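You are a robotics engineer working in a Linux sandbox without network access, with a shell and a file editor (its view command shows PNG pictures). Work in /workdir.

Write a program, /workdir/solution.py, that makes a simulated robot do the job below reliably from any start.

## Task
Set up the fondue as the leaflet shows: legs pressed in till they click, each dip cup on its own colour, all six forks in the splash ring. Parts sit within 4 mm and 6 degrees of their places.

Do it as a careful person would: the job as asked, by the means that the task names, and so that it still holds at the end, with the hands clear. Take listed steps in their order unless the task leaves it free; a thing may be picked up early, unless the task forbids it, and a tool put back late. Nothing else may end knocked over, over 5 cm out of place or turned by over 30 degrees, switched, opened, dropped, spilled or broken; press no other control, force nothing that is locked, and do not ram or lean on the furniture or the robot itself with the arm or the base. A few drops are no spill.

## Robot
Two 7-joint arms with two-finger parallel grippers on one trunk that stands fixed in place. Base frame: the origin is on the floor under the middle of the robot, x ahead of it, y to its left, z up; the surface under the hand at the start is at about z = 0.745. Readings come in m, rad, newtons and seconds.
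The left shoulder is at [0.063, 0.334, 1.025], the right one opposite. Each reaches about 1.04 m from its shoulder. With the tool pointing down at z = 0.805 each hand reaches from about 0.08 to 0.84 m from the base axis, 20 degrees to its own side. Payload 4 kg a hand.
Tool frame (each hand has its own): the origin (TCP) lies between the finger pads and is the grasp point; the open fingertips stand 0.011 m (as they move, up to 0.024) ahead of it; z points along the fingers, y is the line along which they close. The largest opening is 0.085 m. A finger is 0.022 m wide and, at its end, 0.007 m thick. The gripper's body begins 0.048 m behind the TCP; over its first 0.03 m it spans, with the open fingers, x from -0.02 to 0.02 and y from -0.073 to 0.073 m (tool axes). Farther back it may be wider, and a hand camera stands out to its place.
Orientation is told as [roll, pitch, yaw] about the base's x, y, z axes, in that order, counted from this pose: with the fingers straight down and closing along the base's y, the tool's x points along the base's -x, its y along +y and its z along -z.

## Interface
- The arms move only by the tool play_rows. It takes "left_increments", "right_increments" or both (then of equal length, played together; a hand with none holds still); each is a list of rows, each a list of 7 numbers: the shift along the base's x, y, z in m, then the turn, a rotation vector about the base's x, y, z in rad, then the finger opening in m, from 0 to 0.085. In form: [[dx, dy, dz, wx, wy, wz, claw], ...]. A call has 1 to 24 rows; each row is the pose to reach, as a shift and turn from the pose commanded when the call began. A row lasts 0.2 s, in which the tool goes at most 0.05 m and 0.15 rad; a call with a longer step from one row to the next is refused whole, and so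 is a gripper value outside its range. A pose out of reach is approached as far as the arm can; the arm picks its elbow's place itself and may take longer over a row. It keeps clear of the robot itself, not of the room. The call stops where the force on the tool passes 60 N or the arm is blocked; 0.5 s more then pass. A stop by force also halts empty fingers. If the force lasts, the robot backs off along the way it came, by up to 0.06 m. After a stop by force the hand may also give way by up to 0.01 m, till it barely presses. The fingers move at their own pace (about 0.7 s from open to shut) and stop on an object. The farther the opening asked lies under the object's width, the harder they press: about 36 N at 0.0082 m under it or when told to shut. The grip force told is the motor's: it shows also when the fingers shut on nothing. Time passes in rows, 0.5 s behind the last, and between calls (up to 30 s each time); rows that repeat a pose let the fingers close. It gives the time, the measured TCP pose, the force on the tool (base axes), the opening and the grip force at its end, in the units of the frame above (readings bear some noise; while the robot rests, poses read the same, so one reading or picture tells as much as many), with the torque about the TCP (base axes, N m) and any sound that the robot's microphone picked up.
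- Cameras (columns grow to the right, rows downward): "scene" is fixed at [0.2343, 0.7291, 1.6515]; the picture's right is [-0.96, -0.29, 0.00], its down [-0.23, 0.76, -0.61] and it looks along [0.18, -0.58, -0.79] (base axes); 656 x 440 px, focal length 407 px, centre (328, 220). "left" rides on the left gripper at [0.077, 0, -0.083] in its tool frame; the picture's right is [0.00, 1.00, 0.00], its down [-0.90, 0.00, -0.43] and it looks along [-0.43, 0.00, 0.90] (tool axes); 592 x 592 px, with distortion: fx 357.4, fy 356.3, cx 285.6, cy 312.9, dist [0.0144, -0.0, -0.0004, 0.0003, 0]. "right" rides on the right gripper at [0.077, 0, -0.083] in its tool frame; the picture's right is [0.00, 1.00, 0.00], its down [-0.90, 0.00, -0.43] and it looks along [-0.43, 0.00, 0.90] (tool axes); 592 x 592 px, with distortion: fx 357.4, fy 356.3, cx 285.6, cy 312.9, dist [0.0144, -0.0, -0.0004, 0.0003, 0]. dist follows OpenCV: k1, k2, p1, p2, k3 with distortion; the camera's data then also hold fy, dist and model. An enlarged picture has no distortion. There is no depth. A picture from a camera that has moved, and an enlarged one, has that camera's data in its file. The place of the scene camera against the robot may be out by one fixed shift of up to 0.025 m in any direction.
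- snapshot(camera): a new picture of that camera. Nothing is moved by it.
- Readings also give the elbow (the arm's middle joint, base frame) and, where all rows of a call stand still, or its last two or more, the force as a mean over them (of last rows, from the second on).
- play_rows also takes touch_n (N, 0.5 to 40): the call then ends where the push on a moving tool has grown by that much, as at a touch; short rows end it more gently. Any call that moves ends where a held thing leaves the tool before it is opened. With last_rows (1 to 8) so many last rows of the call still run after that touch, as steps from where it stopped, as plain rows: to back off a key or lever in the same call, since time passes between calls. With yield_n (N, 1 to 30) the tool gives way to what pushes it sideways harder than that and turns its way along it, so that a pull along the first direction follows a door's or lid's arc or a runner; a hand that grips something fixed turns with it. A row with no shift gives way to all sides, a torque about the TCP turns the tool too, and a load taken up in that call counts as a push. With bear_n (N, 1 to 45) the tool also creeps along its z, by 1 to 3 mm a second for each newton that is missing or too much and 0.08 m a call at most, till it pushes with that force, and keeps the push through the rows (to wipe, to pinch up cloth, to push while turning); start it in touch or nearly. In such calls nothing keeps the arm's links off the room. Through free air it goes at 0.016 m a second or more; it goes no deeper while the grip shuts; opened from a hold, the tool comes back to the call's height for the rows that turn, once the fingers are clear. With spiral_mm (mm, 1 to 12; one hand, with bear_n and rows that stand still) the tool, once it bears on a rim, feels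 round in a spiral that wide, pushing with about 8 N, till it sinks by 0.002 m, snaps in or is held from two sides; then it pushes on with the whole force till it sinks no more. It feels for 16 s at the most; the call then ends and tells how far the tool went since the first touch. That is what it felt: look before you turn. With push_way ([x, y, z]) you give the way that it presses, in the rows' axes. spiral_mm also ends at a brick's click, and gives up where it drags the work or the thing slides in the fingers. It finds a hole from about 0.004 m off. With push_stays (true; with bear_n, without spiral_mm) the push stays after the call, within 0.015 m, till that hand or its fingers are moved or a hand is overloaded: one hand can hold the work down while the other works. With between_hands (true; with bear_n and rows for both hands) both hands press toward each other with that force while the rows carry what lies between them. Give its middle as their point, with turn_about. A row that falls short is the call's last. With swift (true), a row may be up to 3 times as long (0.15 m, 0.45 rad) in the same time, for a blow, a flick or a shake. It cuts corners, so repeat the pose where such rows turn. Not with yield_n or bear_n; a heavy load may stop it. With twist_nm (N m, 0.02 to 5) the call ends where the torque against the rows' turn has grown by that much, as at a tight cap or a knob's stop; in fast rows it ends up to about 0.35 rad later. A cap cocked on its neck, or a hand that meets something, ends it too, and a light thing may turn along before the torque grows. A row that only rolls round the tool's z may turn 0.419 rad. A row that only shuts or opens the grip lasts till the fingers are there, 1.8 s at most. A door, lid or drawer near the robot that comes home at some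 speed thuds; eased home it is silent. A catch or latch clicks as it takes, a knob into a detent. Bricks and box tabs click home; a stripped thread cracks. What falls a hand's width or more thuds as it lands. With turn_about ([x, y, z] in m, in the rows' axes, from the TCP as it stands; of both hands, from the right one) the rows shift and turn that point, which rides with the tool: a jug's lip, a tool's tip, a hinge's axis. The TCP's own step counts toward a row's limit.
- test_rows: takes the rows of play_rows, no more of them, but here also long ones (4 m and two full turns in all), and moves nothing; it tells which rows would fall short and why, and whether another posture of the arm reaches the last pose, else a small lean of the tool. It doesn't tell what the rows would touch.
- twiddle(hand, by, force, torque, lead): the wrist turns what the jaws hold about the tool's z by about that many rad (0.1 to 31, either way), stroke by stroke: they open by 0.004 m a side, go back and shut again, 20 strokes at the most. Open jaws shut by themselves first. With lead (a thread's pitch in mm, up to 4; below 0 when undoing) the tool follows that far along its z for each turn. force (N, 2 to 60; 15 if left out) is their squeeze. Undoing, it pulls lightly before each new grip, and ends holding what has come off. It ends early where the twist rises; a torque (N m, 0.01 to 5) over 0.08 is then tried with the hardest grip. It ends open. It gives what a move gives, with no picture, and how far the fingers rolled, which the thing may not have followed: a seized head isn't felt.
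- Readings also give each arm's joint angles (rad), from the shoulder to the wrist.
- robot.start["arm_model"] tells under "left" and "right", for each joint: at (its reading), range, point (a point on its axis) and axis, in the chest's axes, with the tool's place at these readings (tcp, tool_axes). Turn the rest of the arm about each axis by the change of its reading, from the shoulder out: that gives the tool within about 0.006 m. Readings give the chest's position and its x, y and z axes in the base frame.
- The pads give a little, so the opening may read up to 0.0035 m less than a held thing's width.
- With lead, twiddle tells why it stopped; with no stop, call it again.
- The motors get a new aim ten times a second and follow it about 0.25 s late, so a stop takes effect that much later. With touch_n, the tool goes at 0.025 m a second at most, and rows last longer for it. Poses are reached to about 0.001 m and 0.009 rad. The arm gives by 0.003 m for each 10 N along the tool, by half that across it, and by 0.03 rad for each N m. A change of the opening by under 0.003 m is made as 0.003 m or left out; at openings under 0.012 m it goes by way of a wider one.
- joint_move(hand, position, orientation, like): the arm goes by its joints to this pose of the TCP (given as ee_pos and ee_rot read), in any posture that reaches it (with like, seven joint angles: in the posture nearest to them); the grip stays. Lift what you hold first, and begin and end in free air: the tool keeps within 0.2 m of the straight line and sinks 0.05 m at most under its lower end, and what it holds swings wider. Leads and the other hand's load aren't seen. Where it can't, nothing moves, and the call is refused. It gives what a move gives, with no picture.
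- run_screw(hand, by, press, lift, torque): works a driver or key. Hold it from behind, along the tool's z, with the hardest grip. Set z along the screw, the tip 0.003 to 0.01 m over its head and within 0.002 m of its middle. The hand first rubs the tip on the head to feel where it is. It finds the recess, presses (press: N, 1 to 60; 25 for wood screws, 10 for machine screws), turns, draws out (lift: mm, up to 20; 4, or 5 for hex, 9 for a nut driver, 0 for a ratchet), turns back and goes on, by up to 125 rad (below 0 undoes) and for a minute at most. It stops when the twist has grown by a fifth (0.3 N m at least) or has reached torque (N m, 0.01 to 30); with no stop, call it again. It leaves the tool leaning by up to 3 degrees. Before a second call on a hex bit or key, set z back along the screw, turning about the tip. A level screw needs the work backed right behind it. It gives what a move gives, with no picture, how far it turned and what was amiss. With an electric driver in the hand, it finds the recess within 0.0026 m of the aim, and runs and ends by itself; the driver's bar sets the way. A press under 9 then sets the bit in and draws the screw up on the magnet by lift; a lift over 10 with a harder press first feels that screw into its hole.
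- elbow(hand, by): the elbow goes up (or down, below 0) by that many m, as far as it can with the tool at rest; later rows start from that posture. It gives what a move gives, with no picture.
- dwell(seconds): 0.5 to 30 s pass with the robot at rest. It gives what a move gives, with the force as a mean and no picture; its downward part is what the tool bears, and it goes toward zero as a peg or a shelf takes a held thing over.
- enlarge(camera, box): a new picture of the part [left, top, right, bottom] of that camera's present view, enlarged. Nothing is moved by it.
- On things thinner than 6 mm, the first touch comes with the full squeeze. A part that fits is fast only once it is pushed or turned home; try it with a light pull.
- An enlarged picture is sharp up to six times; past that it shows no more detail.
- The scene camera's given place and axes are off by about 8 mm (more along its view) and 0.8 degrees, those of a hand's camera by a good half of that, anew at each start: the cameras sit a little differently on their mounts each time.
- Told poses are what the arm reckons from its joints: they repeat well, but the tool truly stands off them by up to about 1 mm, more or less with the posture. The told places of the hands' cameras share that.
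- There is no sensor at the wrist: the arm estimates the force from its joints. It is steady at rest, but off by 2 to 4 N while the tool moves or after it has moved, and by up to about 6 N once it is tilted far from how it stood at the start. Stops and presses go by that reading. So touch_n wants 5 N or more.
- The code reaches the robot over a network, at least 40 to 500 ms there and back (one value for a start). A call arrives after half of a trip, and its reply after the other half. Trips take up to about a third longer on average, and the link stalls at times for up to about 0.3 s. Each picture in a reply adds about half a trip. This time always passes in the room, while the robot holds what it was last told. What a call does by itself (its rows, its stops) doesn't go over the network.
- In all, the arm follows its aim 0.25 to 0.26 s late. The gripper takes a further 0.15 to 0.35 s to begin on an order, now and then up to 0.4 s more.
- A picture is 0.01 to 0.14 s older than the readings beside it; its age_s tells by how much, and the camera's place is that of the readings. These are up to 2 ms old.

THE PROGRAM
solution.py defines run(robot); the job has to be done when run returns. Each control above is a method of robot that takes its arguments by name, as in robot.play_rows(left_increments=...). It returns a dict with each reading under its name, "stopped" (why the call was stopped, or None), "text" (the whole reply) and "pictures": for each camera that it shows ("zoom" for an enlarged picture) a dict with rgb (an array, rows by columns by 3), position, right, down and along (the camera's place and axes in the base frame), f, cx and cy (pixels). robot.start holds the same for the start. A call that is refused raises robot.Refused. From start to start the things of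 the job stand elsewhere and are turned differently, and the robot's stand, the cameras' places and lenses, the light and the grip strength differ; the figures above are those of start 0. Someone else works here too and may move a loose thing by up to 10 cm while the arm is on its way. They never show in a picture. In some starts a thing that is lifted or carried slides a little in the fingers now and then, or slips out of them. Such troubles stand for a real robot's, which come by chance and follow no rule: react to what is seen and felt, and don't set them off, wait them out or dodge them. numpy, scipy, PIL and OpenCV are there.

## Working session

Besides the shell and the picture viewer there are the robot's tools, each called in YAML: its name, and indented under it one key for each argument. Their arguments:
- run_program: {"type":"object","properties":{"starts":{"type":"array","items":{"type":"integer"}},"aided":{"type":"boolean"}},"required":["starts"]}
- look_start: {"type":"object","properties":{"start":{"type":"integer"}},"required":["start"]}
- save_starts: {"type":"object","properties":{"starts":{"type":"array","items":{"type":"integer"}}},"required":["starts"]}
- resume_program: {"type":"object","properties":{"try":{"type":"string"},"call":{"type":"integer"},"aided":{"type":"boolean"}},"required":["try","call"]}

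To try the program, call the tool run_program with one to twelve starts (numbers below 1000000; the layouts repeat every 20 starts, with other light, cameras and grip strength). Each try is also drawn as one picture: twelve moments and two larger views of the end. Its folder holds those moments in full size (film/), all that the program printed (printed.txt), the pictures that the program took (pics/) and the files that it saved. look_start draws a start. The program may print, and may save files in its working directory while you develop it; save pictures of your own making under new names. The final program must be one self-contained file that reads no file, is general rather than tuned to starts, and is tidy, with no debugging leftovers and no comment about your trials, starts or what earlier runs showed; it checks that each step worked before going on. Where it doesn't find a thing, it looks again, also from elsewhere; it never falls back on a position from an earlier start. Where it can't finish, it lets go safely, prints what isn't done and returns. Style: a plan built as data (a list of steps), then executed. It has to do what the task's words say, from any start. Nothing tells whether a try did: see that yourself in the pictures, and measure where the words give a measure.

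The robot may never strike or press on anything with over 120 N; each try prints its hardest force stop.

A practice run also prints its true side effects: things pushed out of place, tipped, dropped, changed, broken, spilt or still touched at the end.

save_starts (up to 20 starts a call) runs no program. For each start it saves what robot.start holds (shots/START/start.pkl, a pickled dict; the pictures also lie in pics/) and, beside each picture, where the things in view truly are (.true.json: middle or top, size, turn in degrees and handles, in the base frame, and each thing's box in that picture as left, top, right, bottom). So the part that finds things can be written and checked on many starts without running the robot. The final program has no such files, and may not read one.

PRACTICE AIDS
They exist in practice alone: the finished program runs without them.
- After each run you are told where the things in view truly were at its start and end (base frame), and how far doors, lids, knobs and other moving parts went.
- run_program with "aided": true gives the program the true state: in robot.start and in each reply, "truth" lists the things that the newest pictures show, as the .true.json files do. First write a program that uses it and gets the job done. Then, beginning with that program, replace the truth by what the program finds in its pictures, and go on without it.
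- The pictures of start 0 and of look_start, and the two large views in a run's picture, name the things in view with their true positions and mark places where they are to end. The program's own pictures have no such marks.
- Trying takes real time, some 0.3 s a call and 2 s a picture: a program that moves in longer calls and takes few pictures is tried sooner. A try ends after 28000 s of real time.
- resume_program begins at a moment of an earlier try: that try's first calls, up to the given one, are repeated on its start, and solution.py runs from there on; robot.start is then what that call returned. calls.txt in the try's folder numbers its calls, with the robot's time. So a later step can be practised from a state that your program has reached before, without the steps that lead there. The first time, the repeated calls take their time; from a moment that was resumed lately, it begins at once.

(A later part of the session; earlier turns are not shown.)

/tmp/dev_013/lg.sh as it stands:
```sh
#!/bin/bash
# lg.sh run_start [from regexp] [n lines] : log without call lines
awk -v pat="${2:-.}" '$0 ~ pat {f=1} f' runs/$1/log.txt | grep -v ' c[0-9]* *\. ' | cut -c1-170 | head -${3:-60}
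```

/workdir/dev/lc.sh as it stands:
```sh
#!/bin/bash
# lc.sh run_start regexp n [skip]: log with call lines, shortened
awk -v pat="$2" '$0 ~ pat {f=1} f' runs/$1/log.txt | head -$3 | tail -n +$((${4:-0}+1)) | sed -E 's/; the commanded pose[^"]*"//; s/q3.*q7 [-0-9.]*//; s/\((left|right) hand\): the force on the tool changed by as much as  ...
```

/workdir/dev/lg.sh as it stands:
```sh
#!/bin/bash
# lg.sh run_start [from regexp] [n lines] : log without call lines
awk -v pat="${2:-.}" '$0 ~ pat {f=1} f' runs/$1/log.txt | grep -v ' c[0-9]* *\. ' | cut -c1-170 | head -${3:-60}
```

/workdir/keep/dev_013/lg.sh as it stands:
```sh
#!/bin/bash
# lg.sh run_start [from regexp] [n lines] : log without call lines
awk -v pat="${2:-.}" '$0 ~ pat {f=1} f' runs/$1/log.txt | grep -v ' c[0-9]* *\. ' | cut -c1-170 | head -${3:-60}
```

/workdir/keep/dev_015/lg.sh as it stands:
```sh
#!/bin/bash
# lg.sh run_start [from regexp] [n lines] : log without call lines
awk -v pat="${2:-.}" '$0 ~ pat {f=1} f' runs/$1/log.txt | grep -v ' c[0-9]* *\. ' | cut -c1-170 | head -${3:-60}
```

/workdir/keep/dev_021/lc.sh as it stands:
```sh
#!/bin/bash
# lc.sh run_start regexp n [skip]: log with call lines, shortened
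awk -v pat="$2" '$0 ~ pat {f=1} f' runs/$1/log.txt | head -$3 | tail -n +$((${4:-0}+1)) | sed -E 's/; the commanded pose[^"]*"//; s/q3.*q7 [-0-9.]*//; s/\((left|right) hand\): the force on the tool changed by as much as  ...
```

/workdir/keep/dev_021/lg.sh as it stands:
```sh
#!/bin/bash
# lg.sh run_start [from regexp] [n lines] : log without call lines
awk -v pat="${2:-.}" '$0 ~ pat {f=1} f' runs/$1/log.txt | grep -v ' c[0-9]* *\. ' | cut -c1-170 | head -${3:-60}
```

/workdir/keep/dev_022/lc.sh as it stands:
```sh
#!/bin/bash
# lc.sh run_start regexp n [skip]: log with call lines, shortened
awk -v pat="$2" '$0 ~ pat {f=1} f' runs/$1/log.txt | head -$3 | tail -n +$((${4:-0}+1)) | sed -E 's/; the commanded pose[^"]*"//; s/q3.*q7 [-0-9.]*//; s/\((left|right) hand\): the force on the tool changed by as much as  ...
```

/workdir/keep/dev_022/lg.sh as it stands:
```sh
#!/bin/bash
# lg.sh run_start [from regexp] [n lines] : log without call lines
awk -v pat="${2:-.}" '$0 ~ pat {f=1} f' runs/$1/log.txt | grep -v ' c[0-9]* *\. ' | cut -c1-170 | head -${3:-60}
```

run_program:
  starts: [44,45,46,47,48,49,50,51]
  aided: false

```text
start 44: the program ran to its end; ended at 688 s after 367 calls; force stops 0; side effects: none; picture: runs/028_start44/film.png
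truly, at the start (base frame, m): fondue board middle [0.459, 0.099, 0.755], turned -86.0 degrees; burner cup middle [0.354, 0.406, 0.762], turned 37.0 degrees; flame regulator middle [0.451, 0.325, 0.756], turned -122.0 degrees; pot ring middle [0.362, 0.566, 0.751], turned -5.0 degrees; fondue pot middle [0.378, -0.336, 0.787], turned -78.0 degrees; splash ring middle [0.58, 0.478, 0.756], turned 49.0 degrees; fondue fork middle [0.518, -0.181, 0.842], turned -93.0 degrees; fondue fork middle [0.516, -0.226, 0.842], turned -93.0 degrees; fondue fork middle [0.514, -0.271, 0.842], turned -93.0 degrees; fondue fork middle [0.568, -0.183, 0.842], turned -93.0 degrees; fondue fork middle [0.566, -0.228, 0.842], turned -93.0 degrees; fondue fork middle [0.564, -0.273, 0.842], turned -93.0 degrees; green dip cup middle [0.294, 0.059, 0.765], turned 25.0 degrees; yellow dip cup middle [0.615, 0.157, 0.765], turned -88.0 degrees; blue dip cup middle [0.654, -0.064, 0.765], turned -163.0 degrees; white dip cup middle [0.657, -0.227, 0.765], turned -62.0 degrees
truly, at the end (base frame, m): fondue board middle [0.46, 0.099, 0.755], turned -86.0 degrees; burner cup middle [0.459, 0.099, 0.77], turned -4.0 degrees; fondue pot middle [0.477, 0.062, 0.869], turned -65.0 degrees; splash ring middle [0.46, 0.099, 0.916], turned 33.0 degrees; fondue fork middle [0.501, 0.078, 0.928], turned -30.0 degrees; fondue fork middle [0.421, 0.074, 0.928], turned -75.0 degrees; fondue fork middle [0.462, 0.053, 0.928], turned 30.0 degrees; green dip cup middle [0.401, 0.218, 0.773], turned 59.0 degrees; yellow dip cup middle [0.418, -0.025, 0.773], turned -55.0 degrees; blue dip cup middle [0.501, 0.224, 0.773], turned -160.0 degrees; white dip cup middle [0.518, -0.019, 0.773], turned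 107.0 degrees; stand leg middle [0.417, 0.162, 0.793], turned -108.0 degrees; stand leg middle [0.426, 0.031, 0.793], turned -123.0 degrees; fork stand middle [0.541, -0.227, 0.791], turned -93.0 degrees
The fondue is set up.

start 45: the program ran to its end; ended at 683 s after 396 calls; force stops 0; side effects: none; picture: runs/028_start45/film.png
truly, at the start (base frame, m): fondue board middle [0.397, 0.142, 0.755], turned -85.0 degrees; burner cup middle [0.262, 0.421, 0.762], turned -7.0 degrees; flame regulator middle [0.363, 0.364, 0.756], turned -22.0 degrees; pot ring middle [0.346, 0.591, 0.751], turned -127.0 degrees; fondue pot middle [0.339, -0.213, 0.787], turned -78.0 degrees; splash ring middle [0.574, 0.578, 0.756], turned 107.0 degrees; fondue fork middle [0.585, -0.042, 0.842], turned -89.0 degrees; fondue fork middle [0.585, -0.087, 0.842], turned -89.0 degrees; fondue fork middle [0.586, -0.132, 0.842], turned -89.0 degrees; fondue fork middle [0.635, -0.041, 0.842], turned -89.0 degrees; fondue fork middle [0.635, -0.086, 0.842], turned -89.0 degrees; fondue fork middle [0.636, -0.131, 0.842], turned -89.0 degrees; green dip cup middle [0.585, 0.27, 0.765], turned -175.0 degrees; yellow dip cup middle [0.573, 0.15, 0.765], turned -178.0 degrees; blue dip cup middle [0.634, 0.363, 0.765], turned -118.0 degrees; white dip cup middle [0.619, -0.229, 0.765], turned -112.0 degrees
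truly, at the end (base frame, m): fondue board middle [0.396, 0.143, 0.755], turned -85.0 degrees; burner cup middle [0.397, 0.143, 0.77], turned -32.0 degrees; pot ring middle [0.391, 0.132, 0.827], turned 155.0 degrees; fondue pot middle [0.412, 0.108, 0.869], turned -65.0 degrees; splash ring middle [0.395, 0.144, 0.916], turned 95.0 degrees; fondue fork middle [0.353, 0.164, 0.928], turned 37.0 degrees; fondue fork middle [0.357, 0.118, 0.928], turned -99.0 degrees; fondue fork middle [0.433, 0.17, 0.928], turned 6.0 degrees; fondue fork middle [0.391, 0.191, 0.928], turned -144.0 degrees; fondue fork middle [0.437, 0.125, 0.928], turned -84.0 degrees; fondue fork middle [0.399, 0.099, 0.928], turned -39.0 degrees; green dip cup middle [0.335, 0.26, 0.773], turned 175.0 degrees; yellow dip cup middle [0.357, 0.017, 0.773], turned -151.0 degrees; blue dip cup middle [0.435, 0.27, 0.773], turned -144.0 degrees; white dip cup middle [0.457, 0.026, 0.773], turned -77.0 degrees; stand leg middle [0.472, 0.15, 0.793], turned 138.0 degrees
yellow dip cup: the fingers did not close on the part
The fondue is set up.

start 46: the program ran to its end; ended at 871 s after 452 calls; force stops 0; side effects: none; picture: runs/028_start46/film.png
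truly, at the start (base frame, m): fondue board middle [0.371, 0.133, 0.755], turned -81.0 degrees; burner cup middle [0.362, 0.406, 0.762], turned 89.0 degrees; flame regulator middle [0.273, 0.475, 0.756], turned 54.0 degrees; pot ring middle [0.424, 0.572, 0.751], turned 84.0 degrees; fondue pot middle [0.339, -0.153, 0.787], turned 5.0 degrees; splash ring middle [0.661, 0.522, 0.756], turned -134.0 degrees; fondue fork middle [0.49, -0.1, 0.842], turned -90.0 degrees; fondue fork middle [0.49, -0.145, 0.842], turned -90.0 degrees; fondue fork middle [0.49, -0.19, 0.842], turned -90.0 degrees; fondue fork middle [0.54, -0.1, 0.842], turned -90.0 degrees; fondue fork middle [0.54, -0.145, 0.842], turned -90.0 degrees; fondue fork middle [0.54, -0.19, 0.842], turned -90.0 degrees; green dip cup middle [0.605, 0.059, 0.765], turned -97.0 degrees; yellow dip cup middle [0.566, 0.144, 0.765], turned -96.0 degrees; blue dip cup middle [0.602, 0.258, 0.765], turned -60.0 degrees; white dip cup middle [0.64, -0.062, 0.765], turned 122.0 degrees
truly, at the end (base frame, m): fondue board middle [0.372, 0.133, 0.755], turned -81.0 degrees; burner cup middle [0.372, 0.133, 0.77], turned 54.0 degrees; pot ring middle [0.364, 0.143, 0.827], turned 39.0 degrees; fondue pot middle [0.392, 0.098, 0.869], turned -61.0 degrees; splash ring middle [0.57, 0.267, 0.758], turned 86.0 degrees; fondue fork middle [0.49, -0.1, 0.842], turned -90.0 degrees; fondue fork middle [0.49, -0.145, 0.842], turned -90.0 degrees; fondue fork middle [0.49, -0.19, 0.842], turned -90.0 degrees; fondue fork middle [0.54, -0.1, 0.842], turned -90.0 degrees; fondue fork middle [0.54, -0.145, 0.842], turned -90.0 degrees; fondue fork middle [0.54, -0.19, 0.842], turned -90.0 degrees; green dip cup middle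 [0.302, 0.245, 0.773], turned -28.0 degrees; yellow dip cup middle [0.342, 0.004, 0.773], turned -111.0 degrees; blue dip cup middle [0.401, 0.261, 0.773], turned -66.0 degrees; white dip cup middle [0.441, 0.02, 0.773], turned 161.0 degrees; stand leg middle [0.447, 0.145, 0.793], turned -126.0 degrees
pot: the part does not go into its seat
splash ring: the part has slipped out of the fingers
splash ring: the part was not found
splash ring: the fingers did not close on the part
splash ring: the part was not found
splash ring: the fingers did not close on the part
splash ring: the fingers did not close on the part
splash ring: the part was not found
splash ring: the part was not found
splash ring: the part was not found
Stopped: gave up on the splash ring
Not done: splash ring, fork 1, fork 2, fork 3, fork 4, fork 5, fork 6

start 47: the program ran to its end; ended at 612 s after 356 calls; force stops 0; side effects: none; picture: runs/028_start47/film.png
truly, at the start (base frame, m): fondue board middle [0.482, -0.059, 0.755], turned -94.0 degrees; burner cup middle [0.34, 0.162, 0.762], turned 24.0 degrees; flame regulator middle [0.451, 0.165, 0.756], turned -106.0 degrees; pot ring middle [0.369, 0.329, 0.751], turned -21.0 degrees; fondue pot middle [0.371, -0.379, 0.787], turned -92.0 degrees; splash ring middle [0.637, 0.342, 0.756], turned -71.0 degrees; fondue fork middle [0.495, -0.342, 0.842], turned -85.0 degrees; fondue fork middle [0.499, -0.387, 0.842], turned -85.0 degrees; fondue fork middle [0.502, -0.431, 0.842], turned -85.0 degrees; fondue fork middle [0.545, -0.338, 0.842], turned -85.0 degrees; fondue fork middle [0.549, -0.383, 0.842], turned -85.0 degrees; fondue fork middle [0.552, -0.428, 0.842], turned -85.0 degrees; green dip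 cup middle [0.674, -0.153, 0.765], turned 142.0 degrees; yellow dip cup middle [0.742, 0.178, 0.765], turned 67.0 degrees; blue dip cup middle [0.678, -0.001, 0.765], turned 158.0 degrees; white dip cup middle [0.664, -0.312, 0.765], turned -151.0 degrees
truly, at the end (base frame, m): fondue board middle [0.482, -0.059, 0.755], turned -94.0 degrees; burner cup middle [0.482, -0.059, 0.77], turned 21.0 degrees; flame regulator middle [0.483, -0.059, 0.79], turned -124.0 degrees; pot ring middle [0.496, -0.06, 0.827], turned -94.0 degrees; fondue pot middle [0.494, -0.098, 0.869], turned -73.0 degrees; splash ring middle [0.482, -0.06, 0.916], turned -94.0 degrees; fondue fork middle [0.485, -0.014, 0.928], turned -29.0 degrees; fondue fork middle [0.524, -0.04, 0.928], turned -59.0 degrees; fondue fork middle [0.52, -0.085, 0.928], turned 1.0 degrees; fondue fork middle [0.441, -0.08, 0.928], turned -88.0 degrees; fondue fork middle [0.48, -0.106, 0.928], turned 16.0 degrees; green dip cup middle [0.44, 0.066, 0.773], turned 109.0 degrees; yellow dip cup middle [0.425, -0.179, 0.773], turned 33.0 degrees; blue dip cup middle [0.54, 0.059, 0.773], turned 169.0 degrees; white dip cup middle [0.524, -0.184, 0.773], turned -139.0 degrees; stand leg middle [0.558, -0.064, 0.793], turned -108.0 degrees
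The fondue is set up.

start 48: the program ran to its end; ended at 777 s after 354 calls; force stops 0; side effects: none; picture: runs/028_start48/film.png
truly, at the start (base frame, m): fondue board middle [0.375, 0.015, 0.755], turned -91.0 degrees; burner cup middle [0.315, 0.254, 0.762], turned 42.0 degrees; flame regulator middle [0.4, 0.26, 0.756], turned -90.0 degrees; pot ring middle [0.335, 0.446, 0.751], turned -112.0 degrees; fondue pot middle [0.342, -0.295, 0.787], turned 174.0 degrees; splash ring middle [0.532, 0.461, 0.756], turned -76.0 degrees; fondue fork middle [0.493, -0.194, 0.842], turned -87.0 degrees; fondue fork middle [0.496, -0.239, 0.842], turned -87.0 degrees; fondue fork middle [0.498, -0.284, 0.842], turned -87.0 degrees; fondue fork middle [0.543, -0.191, 0.842], turned -87.0 degrees; fondue fork middle [0.546, -0.236, 0.842], turned -87.0 degrees; fondue fork middle [0.548, -0.281, 0.842], turned -87.0 degrees; green dip cup middle [0.56, -0.032, 0.765], turned 126.0 degrees; yellow dip cup middle [0.565, 0.061, 0.765], turned -104.0 degrees; blue dip cup middle [0.584, 0.167, 0.765], turned -71.0 degrees; white dip cup middle [0.668, -0.239, 0.765], turned 89.0 degrees
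truly, at the end (base frame, m): fondue board middle [0.375, 0.015, 0.755], turned -91.0 degrees; burner cup middle [0.375, 0.014, 0.77], turned 11.0 degrees; flame regulator middle [0.375, 0.014, 0.79], turned -121.0 degrees; pot ring middle [0.368, 0.003, 0.827], turned 149.0 degrees; fondue pot middle [0.388, -0.023, 0.869], turned -71.0 degrees; splash ring middle [0.375, 0.016, 0.916], turned -91.0 degrees; fondue fork middle [0.416, 0.039, 0.928], turned -59.0 degrees; fondue fork middle [0.415, -0.007, 0.928], turned -13.0 degrees; fondue fork middle [0.376, 0.063, 0.928], turned -13.0 degrees; fondue fork middle [0.335, -0.005, 0.928], turned -88.0 degrees; fondue fork middle [0.375, -0.029, 0.928], turned 32.0 degrees; green dip cup middle [0.327, 0.138, 0.773], turned 139.0 degrees; yellow dip cup middle [0.322, -0.107, 0.773], turned -105.0 degrees; blue dip cup middle [0.428, 0.135, 0.773], turned -72.0 degrees; white dip cup middle [0.423, -0.109, 0.773], turned 133.0 degrees; stand leg middle [0.451, 0.013, 0.793], turned -116.0 degrees
The fondue is set up.

start 49: the program ran to its end; ended at 668 s after 393 calls; force stops 0; side effects: none; picture: runs/028_start49/film.png
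truly, at the start (base frame, m): fondue board middle [0.385, 0.073, 0.755], turned 90.0 degrees; burner cup middle [0.333, 0.352, 0.762], turned -39.0 degrees; flame regulator middle [0.481, 0.293, 0.756], turned -101.0 degrees; pot ring middle [0.383, 0.534, 0.751], turned -79.0 degrees; fondue pot middle [0.415, -0.276, 0.787], turned -96.0 degrees; splash ring middle [0.58, 0.456, 0.756], turned -62.0 degrees; fondue fork middle [0.534, -0.182, 0.842], turned -79.0 degrees; fondue fork middle [0.542, -0.226, 0.842], turned -79.0 degrees; fondue fork middle [0.551, -0.271, 0.842], turned -79.0 degrees; fondue fork middle [0.583, -0.173, 0.842], turned -79.0 degrees; fondue fork middle [0.591, -0.217, 0.842], turned -79.0 degrees; fondue fork middle [0.6, -0.261, 0.842], turned -79.0 degrees; green dip cup middle [0.548, 0.029, 0.765], turned -45.0 degrees; yellow dip cup middle [0.649, -0.009, 0.765], turned 3.0 degrees; blue dip cup middle [0.687, -0.111, 0.765], turned 129.0 degrees; white dip cup middle [0.716, -0.208, 0.765], turned 54.0 degrees
truly, at the end (base frame, m): fondue board middle [0.385, 0.072, 0.755], turned 90.0 degrees; burner cup middle [0.385, 0.072, 0.77], turned -98.0 degrees; flame regulator middle [0.385, 0.072, 0.79], turned -150.0 degrees; pot ring middle [0.393, 0.061, 0.827], turned -150.0 degrees; fondue pot middle [0.374, 0.109, 0.869], turned 110.0 degrees; splash ring middle [0.388, 0.07, 0.916], turned -90.0 degrees; fondue fork middle [0.388, 0.115, 0.928], turned -4.0 degrees; fondue fork middle [0.428, 0.047, 0.928], turned -19.0 degrees; fondue fork middle [0.428, 0.092, 0.928], turned -19.0 degrees; fondue fork middle [0.348, 0.093, 0.928], turned -20.0 degrees; fondue fork middle [0.388, 0.024, 0.928], turned 26.0 degrees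; fondue fork middle [0.348, 0.047, 0.928], turned -64.0 degrees; green dip cup middle [0.436, -0.05, 0.773], turned -91.0 degrees; yellow dip cup middle [0.434, 0.195, 0.773], turned 48.0 degrees; blue dip cup middle [0.336, -0.05, 0.773], turned 159.0 degrees; white dip cup middle [0.336, 0.194, 0.773], turned 130.0 degrees
pot ring: the fingers did not close on the part
The fondue is set up.

start 50: the program ran to its end; ended at 679 s after 367 calls; force stops 0; side effects: none; picture: runs/028_start50/film.png
truly, at the start (base frame, m): fondue board middle [0.518, -0.027, 0.755], turned -90.0 degrees; burner cup middle [0.393, 0.2, 0.762], turned -18.0 degrees; flame regulator middle [0.722, 0.308, 0.756], turned -175.0 degrees; pot ring middle [0.53, 0.408, 0.751], turned 173.0 degrees; fondue pot middle [0.461, -0.358, 0.787], turned -105.0 degrees; splash ring middle [0.721, 0.433, 0.756], turned 7.0 degrees; fondue fork middle [0.59, -0.25, 0.842], turned -90.0 degrees; fondue fork middle [0.59, -0.295, 0.842], turned -90.0 degrees; fondue fork middle [0.59, -0.34, 0.842], turned -90.0 degrees; fondue fork middle [0.64, -0.25, 0.842], turned -90.0 degrees; fondue fork middle [0.64, -0.295, 0.842], turned -90.0 degrees; fondue fork middle [0.64, -0.34, 0.842], turned -90.0 degrees; green dip cup middle [0.748, -0.271, 0.765], turned -169.0 degrees; yellow dip cup middle [0.677, 0.036, 0.765], turned -105.0 degrees; blue dip cup middle [0.362, 0.066, 0.765], turned 7.0 degrees; white dip cup middle [0.713, -0.057, 0.765], turned 151.0 degrees
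truly, at the end (base frame, m): fondue board middle [0.518, -0.027, 0.755], turned -90.0 degrees; burner cup middle [0.519, -0.027, 0.77], turned -34.0 degrees; pot ring middle [0.512, -0.038, 0.827], turned 150.0 degrees; fondue pot middle [0.53, -0.065, 0.869], turned -74.0 degrees; splash ring middle [0.519, -0.028, 0.916], turned -30.0 degrees; fondue fork middle [0.52, 0.018, 0.928], turned -44.0 degrees; fondue fork middle [0.559, -0.005, 0.928], turned -60.0 degrees; fondue fork middle [0.48, -0.052, 0.928], turned -120.0 degrees; fondue fork middle [0.479, -0.006, 0.928], turned -30.0 degrees; fondue fork middle [0.559, -0.051, 0.928], turned -60.0 degrees; fondue fork middle [0.519, -0.074, 0.928], turned 15.0 degrees; green dip cup middle [0.469, 0.095, 0.773], turned -78.0 degrees; yellow dip cup middle [0.467, -0.149, 0.773], turned -149.0 degrees; blue dip cup middle [0.569, 0.095, 0.773], turned -8.0 degrees; white dip cup middle [0.568, -0.149, 0.773], turned 120.0 degrees; stand leg middle [0.594, -0.027, 0.793], turned -104.0 degrees
The fondue is set up.

start 51: the program ran to its end; ended at 799 s after 394 calls; force stops 0; side effects: none; picture: runs/028_start51/film.png
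truly, at the start (base frame, m): fondue board middle [0.47, 0.036, 0.755], turned -91.0 degrees; burner cup middle [0.538, 0.363, 0.762], turned 12.0 degrees; flame regulator middle [0.449, 0.265, 0.756], turned -95.0 degrees; pot ring middle [0.39, 0.397, 0.751], turned -96.0 degrees; fondue pot middle [0.432, -0.319, 0.787], turned -90.0 degrees; splash ring middle [0.632, 0.484, 0.756], turned -177.0 degrees; fondue fork middle [0.574, -0.236, 0.842], turned -79.0 degrees; fondue fork middle [0.583, -0.28, 0.842], turned -79.0 degrees; fondue fork middle [0.592, -0.324, 0.842], turned -79.0 degrees; fondue fork middle [0.623, -0.226, 0.842], turned -79.0 degrees; fondue fork middle [0.632, -0.27, 0.842], turned -79.0 degrees; fondue fork middle [0.641, -0.314, 0.842], turned -79.0 degrees; green dip cup middle [0.615, -0.012, 0.765], turned -90.0 degrees; yellow dip cup middle [0.661, 0.131, 0.765], turned 160.0 degrees; blue dip cup middle [0.703, 0.341, 0.765], turned -53.0 degrees; white dip cup middle [0.67, -0.102, 0.765], turned -121.0 degrees
truly, at the end (base frame, m): fondue board middle [0.47, 0.035, 0.755], turned -91.0 degrees; pot ring middle [0.483, 0.034, 0.827], turned -91.0 degrees; fondue pot middle [0.484, -0.002, 0.869], turned -69.0 degrees; splash ring middle [0.47, 0.037, 0.916], turned 149.0 degrees; fondue fork middle [0.429, 0.015, 0.928], turned -5.0 degrees; fondue fork middle [0.51, 0.059, 0.928], turned -20.0 degrees; fondue fork middle [0.471, 0.083, 0.928], turned -35.0 degrees; fondue fork middle [0.469, -0.008, 0.928], turned -49.0 degrees; fondue fork middle [0.51, 0.013, 0.928], turned -95.0 degrees; fondue fork middle [0.429, 0.061, 0.928], turned -20.0 degrees; green dip cup middle [0.422, 0.158, 0.773], turned -106.0 degrees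; yellow dip cup middle [0.418, -0.086, 0.773], turned -171.0 degrees; blue dip cup middle [0.522, 0.157, 0.773], turned -69.0 degrees; white dip cup middle [0.518, -0.087, 0.773], turned -107.0 degrees
burner cup: the part is not where it was
The fondue is set up.
```

```bash
cd /workdir && dev/lg.sh 028_start46 'STEP pot 0' 70 | grep -v ' review ' | cut -c1-190 | head -48
```

```text
 363.4 c196 STEP pot 0.1s [ 299.5 -156.5  745. ] yaw 5.4 tilt 0.0 left cost 0.4 lean 0->0 w 5 seat [371.3 132.9 826.8] yaw -60.6 tilt 0.0
 370.6 c199    locate POT sure 0.76 d [ 0.3 -0.7 -0. ] dyaw 0.3 [ 299.8 -157.3  745. ] yaw 5.7 tilt 0.0 [59]
 386.5 c206    load 0.13 0.29 slid [-0.  0. -0.] turned deg [-0. -0. -0.] foot [0. 0. 0.] [60]
 386.5 c206    host 0.69 [371.6 132.9 821.5] yaw -80.7 tilt 0.1 
 390.4 c210    load 0.12 0.32 slid [-0.  0. -0.] turned deg [-0. -0. -0.] foot [0. 0. 0.] [61]
 390.4 c210    host 0.67 [371.6 133.1 821.5] yaw -80.6 tilt 0.1 
 394.3 c214    load 0.11 0.33 slid [-0.  0. -0.] turned deg [-0. -0. -0.] foot [0. 0. 0.] [62]
 394.3 c214    host 0.69 [371.6 132.9 821.5] yaw -80.6 tilt 0.1 
 415.4 c219    load 0.11 0.35 slid [-0.4 -0.5 12.2] turned deg [ 0.1 -3.9  0.6] foot [-5.7 -0.7 12.1] [63]
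 415.4 c219    host 0.65 [371.6 133.4 821.5] yaw -80.4 tilt 0.1 
 422.7 c223 PRINT pot: the part does not go into its seat
 431.8 c227    load 0.27 0.64 slid [ 3.6 -0.6  9.2] turned deg [0.5 0.4 2.3] foot [ 1.6 -1.6  9.9] [64]
 436.1 c229    let go at [ 299.7 -156.8  742.7] yaw 5.9 tilt 0.3 level -2.3
 474.7 c250 STOCK 0.0s 65 72 new: | old: FOR(541,-100 s0.88) SPL(662,523 s0.69) FOR(491,-100 s0.88) FOR(491,-190 s0.82) FOR(541,-146 s0.84) FOR(541,-190 s0.89) FOR(491,-1
 474.7 c250 STEP pot 0.1s [ 299.7 -156.8  744.9] yaw 7.1 tilt 0.5 right cost 1.8 lean 1->0 w 5 seat [372.2 133.1 826.8] yaw -60.6 tilt 0.0
 484.4 c253    locate POT sure 0.81 d [-0.3 -1.5  0. ] dyaw 0.2 [ 299.4 -158.3  744.9] yaw 7.2 tilt 0.5 [73]
 500.2 c260    load 0.70 0.56 slid [ 0.2  1.1 -1.3] turned deg [-0.6 -0.2 -1.2] foot [-1.4  1.8 -0.6] [74]
 500.2 c260    host 0.80 [371.2 133.2 821.5] yaw -80.4 tilt 0.1 
 504.3 c262    let go at [371.5 132.5 827.5] yaw -60.7 tilt 0.2 level 82.5
 536.7 c273    INSPECT4 POT  True sure 0.62 off [1.8 0.2 0.7] dyaw -0.1 tilt 0.8 [75, 76, 77, 78]
 536.7 c273 STEP splash ring 0.0s [661.6 522.6 746.2] yaw -14.2 tilt 0.2 left cost 0.3 lean 0->0 w 57 seat [373.  132.9 904.9] yaw -20.7 tilt 0.0
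 556.5 c278    locate SPLASH_RING sure 0.83 d [0.1 0.3 0. ] dyaw 0.1 [661.7 522.9 746.2] yaw -14.2 tilt 0.2 [79]
 568.2 c283 PRINT splash ring: the part has slipped out of the fingers
 595.6 c301 STOCK 2.4s 80 87 new: | old: FOR(541,-100 s0.78) FOR(491,-100 s0.75) FOR(491,-190 s0.87) FOR(540,-145 s0.81) FOR(541,-190 s0.85) FOR(491,-145 s0.81)
 595.6 c301 PRINT splash ring: the part was not found
 624.8 c318 STOCK 2.2s 88 95 new: SPL(526,273 s0.45) | old: FOR(541,-100 s0.86) FOR(490,-100 s0.83) FOR(491,-189 s0.78) FOR(541,-145 s0.87) FOR(540,-190 s0.81) FOR(490,-1
 624.8 c318 STEP splash ring 0.0s [526.4 272.9 745. ] yaw 27.4 tilt 0.0 left cost 0.6 lean 0->0 w 57 seat [373.5 133.2 904.9] yaw 99.3 tilt 0.0
 634.4 c322    locate SPLASH_RING sure 0.40 d [-1.   1.5 -0. ] dyaw 0.4 [525.4 274.5 745. ] yaw 27.9 tilt 0.0 [96]
 642.1 c325 PRINT splash ring: the fingers did not close on the part
 670.4 c345 STOCK 2.5s 97 104 new: | old: FOR(541,-100 s0.85) FOR(491,-100 s0.77) FOR(491,-190 s0.81) FOR(541,-145 s0.89) FOR(541,-190 s0.87) FOR(491,-145 s0.80)
 670.4 c345 PRINT splash ring: the part was not found
 701.9 c362 STOCK 2.2s 105 112 new: SPL(537,256 s0.55) | old: FOR(540,-101 s0.72) FOR(490,-101 s0.72) FOR(491,-190 s0.85) FOR(540,-146 s0.75) FOR(541,-190 s0.80) FOR(491,
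 701.9 c362 STEP splash ring 0.0s [537.3 256.3 745. ] yaw 26.7 tilt 0.0 left cost 1.2 lean 0->0 w 57 seat [373.2 133.2 904.9] yaw 159.4 tilt 0.0
 711.4 c366    locate SPLASH_RING sure 0.45 d [-1.  -0.6 -0. ] dyaw -0.1 [536.2 255.7 745. ] yaw 26.6 tilt 0.0 [113]
 719.0 c369 PRINT splash ring: the fingers did not close on the part
 747.3 c389 STOCK 2.6s 114 121 new: SPL(559,254 s0.48) | old: FOR(541,-100 s0.86) FOR(490,-100 s0.76) FOR(490,-190 s0.77) FOR(540,-145 s0.85) FOR(540,-191 s0.83) FOR(491,
 747.3 c389 STEP splash ring 0.1s [559.4 254.1 745. ] yaw 26.1 tilt 0.0 left cost 1.8 lean 0->0 w 57 seat [373.4 132.9 904.9] yaw 39.4 tilt 0.0
 763.6 c394    locate SPLASH_RING sure 0.47 d [ 0.1 -0.4 -0. ] dyaw 0.1 [559.5 253.7 745. ] yaw 26.2 tilt 0.0 [122]
 771.1 c397 PRINT splash ring: the fingers did not close on the part
 804.1 c417 STOCK 2.7s 123 130 new: | old: FOR(540,-100 s0.84) FOR(491,-100 s0.80) FOR(491,-190 s0.86) FOR(540,-145 s0.83) FOR(540,-190 s0.86) FOR(491,-145 s0.79)
 804.1 c417 PRINT splash ring: the part was not found
 834.5 c434 STOCK 2.4s 131 138 new: | old: FOR(541,-100 s0.83) FOR(490,-100 s0.81) FOR(491,-190 s0.78) FOR(541,-144 s0.75) FOR(541,-191 s0.81) FOR(491,-146 s0.78)
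 834.5 c434 PRINT splash ring: the part was not found
 864.3 c451 STOCK 2.6s 139 146 new: | old: FOR(541,-100 s0.86) FOR(490,-100 s0.84) FOR(490,-190 s0.84) FOR(541,-145 s0.84) FOR(540,-190 s0.86) FOR(490,-145 s0.79)
 864.3 c451 PRINT splash ring: the part was not found
 864.3 c451 PRINT Stopped: gave up on the splash ring
 870.8 c452 PRINT Not done: splash ring, fork 1, fork 2, fork 3, fork 4, fork 5, fork 6
 870.8 c452 peak MB 332 cpu 69
```

View /workdir/runs/028_start46/film.png

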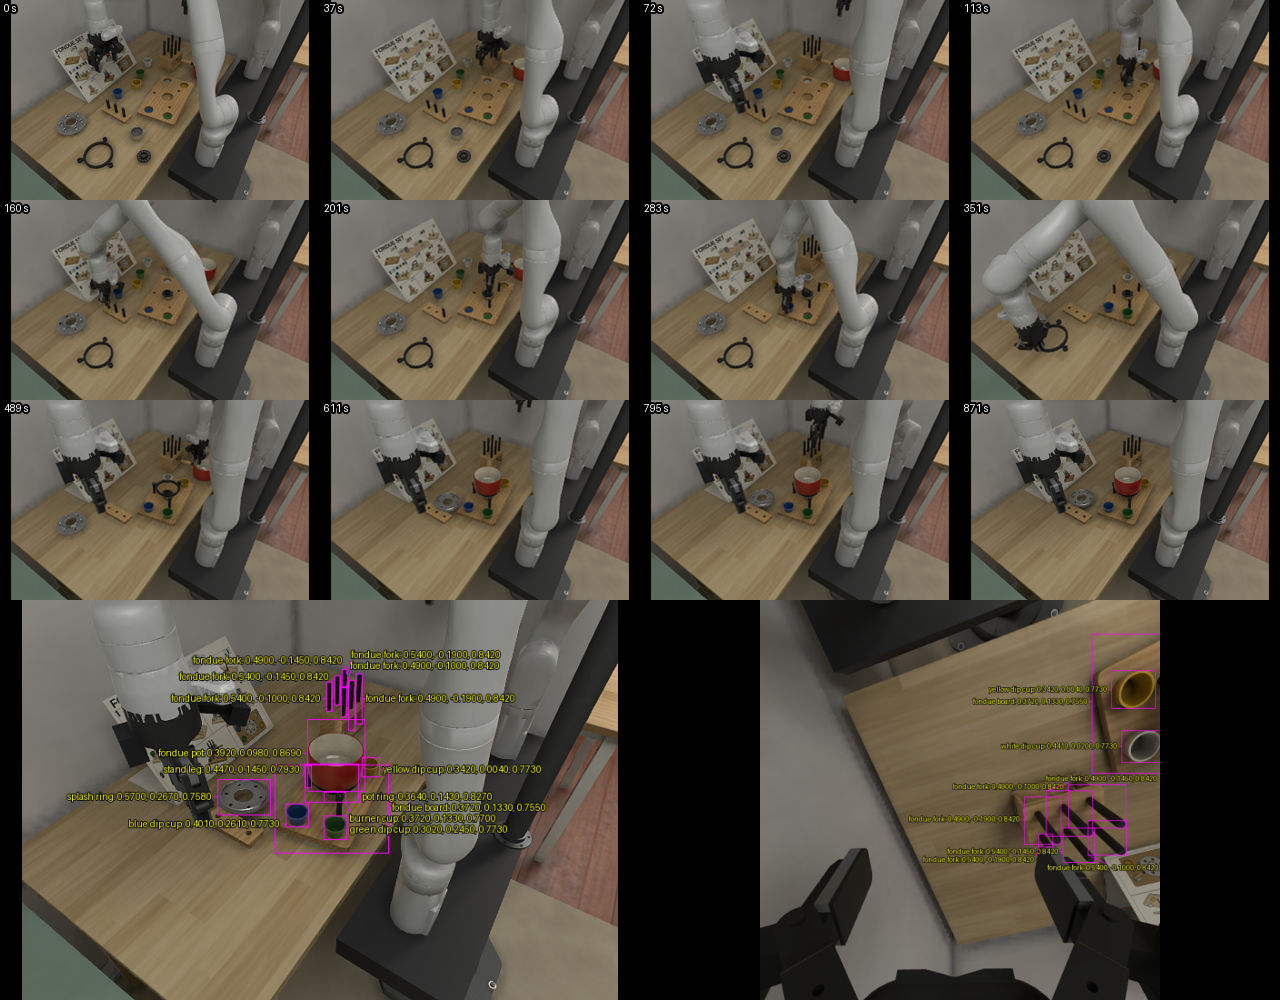

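```bash
cd /workdir && cat > /tmp/v.py <<'E'
import cv2,glob,numpy as np
fs=[glob.glob(f'runs/028_start46/o{n:03d}_*')[0] for n in (96,113,122,60,63,64)]
ims=[cv2.resize(cv2.imread(f),(520,520),interpolation=cv2.INTER_AREA) for f in fs]
cv2.imwrite('/tmp/a.png',np.vstack([np.hstack(ims[:3]),np.hstack(ims[3:])]))
E
python3 /tmp/v.py; dev/lc.sh 028_start46 '556.5 c278' 7 0 170; dev/lc.sh 028_start46 '634.4 c322' 5 0 150;  dev/lc.sh 028_start46 '711.4 c366' 5 0 150; dev/lc.sh 028_start46 '370.6 c199' 14 0 150
```

```text
 556.5 c278 locate SPLASH_RING sure 0.83 d [0.1 0.3 0. ] dyaw 0.1 [661.7 522.9 746.2] yaw -14.2 tilt 0.2 [79]
 556.5 c279 . l {'touch_n': 7} [661.6 523. 777.6] F [0.3, -0.3, 1.6] w 77.5 
 559.9 c280 . l [661.6 523. 778.1] F [-0.2, 0.0, 1.2] w 55.7 
 562.2 c281 . l [661.5 523.4 838.2] F [-1.3, -0.1, 0.0] w 55.7 
 563.5 c282 . l [661.5 522.7 976.5] F [-1.0, -0.2, 0.3] w 55.7 
 565.1 c283 . joint l [462.6 165.6 989.4] F [-2.0, 2.2, 1.8] w 11.2 ['stopped (left hand): the held thing left the tool; the commanded pose is now the measured one']
 568.2 c283 PRINT splash ring: the part has slipped out of the fingers
 634.4 c322 locate SPLASH_RING sure 0.40 d [-1. 1.5 -0. ] dyaw 0.4 [525.4 274.5 745. ] yaw 27.9 tilt 0.0 [96]
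 634.4 c323 . l {'touch_n': 7} [525.4 275.1 778. ] F [-1.4, 1.1, 4.1] w 77.1 
 637.8 c324 . l [529.4 272.2 784.9] F [0.9, -2.3, 15.4] w 0.0 
 639.7 c325 . l [529.5 272.5 784.9] F [0.3, 0.1, 1.8] w 77.5 
 642.1 c325 PRINT splash ring: the fingers did not close on the part
 711.4 c366 locate SPLASH_RING sure 0.45 d [-1. -0.6 -0. ] dyaw -0.1 [536.2 255.7 745. ] yaw 26.6 tilt 0.0 [113]
 711.4 c367 . l {'touch_n': 7} [536.2 255.9 776.9] F [0.2, 0.2, 2.3] w 77.1 
 714.7 c368 . l [541.4 255.3 784.9] F [2.9, 0.3, 13.9] w 0.0 
 716.9 c369 . l [541.5 255.3 784.8] F [0.0, 0.6, 1.7] w 77.5 
 719.0 c369 PRINT splash ring: the fingers did not close on the part
 370.6 c199 locate POT sure 0.76 d [ 0.3 -0.7 -0. ] dyaw 0.3 [ 299.8 -157.3 745. ] yaw 5.7 tilt 0.0 [59]
 370.6 c200 . l {'touch_n': 7} [293.6 -92. 821.7] F [0.0, 0.0, 1.3] w 24.9 
 374.8 c201 . l [293.6 -92.1 821.8] F [0.1, -0.5, 1.4] w 4.7 
 376.1 c202 . l [293.4 -92. 927. ] F [-0.8, -1.5, -4.3] w 4.7 
 378.0 c203 . l [ 293.7 -91.5 1001.6] F [-0.1, -1.4, -4.4] w 4.7 
 379.3 c204 . joint l [ 428.4 165.3 1001.5] F [-1.5, -1.4, -2.2] w 5.1 
 385.4 c205 . l [428.7 164.7 936.7] F [0.7, -1.4, -3.4] w 5.1 
 386.5 c206 load 0.13 0.29 slid [-0. 0. -0.] turned deg [-0. -0. -0.] foot [0. 0. 0.] [60]
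 386.5 c206 host 0.69 [371.6 132.9 821.5] yaw -80.7 tilt 0.1 
 386.5 c207 . l [429.2 165.2 921.1] F [-1.1, 0.2, 0.9] w 4.7 
 388.1 c208 . l {'touch_n': 7} [428.7 164.8 920.1] F [-2.9, -1.1, -1.9] w 4.7 ["stopped in row 3 ]
 389.5 c209 . l [428.6 165.6 935.5] F [0.0, -1.1, -3.0] w 4.7 
 390.4 c210 load 0.12 0.32 slid [-0. 0. -0.] turned deg [-0. -0. -0.] foot [0. 0. 0.] [61]
 390.4 c210 host 0.67 [371.6 133.1 821.5] yaw -80.6 tilt 0.1 
```

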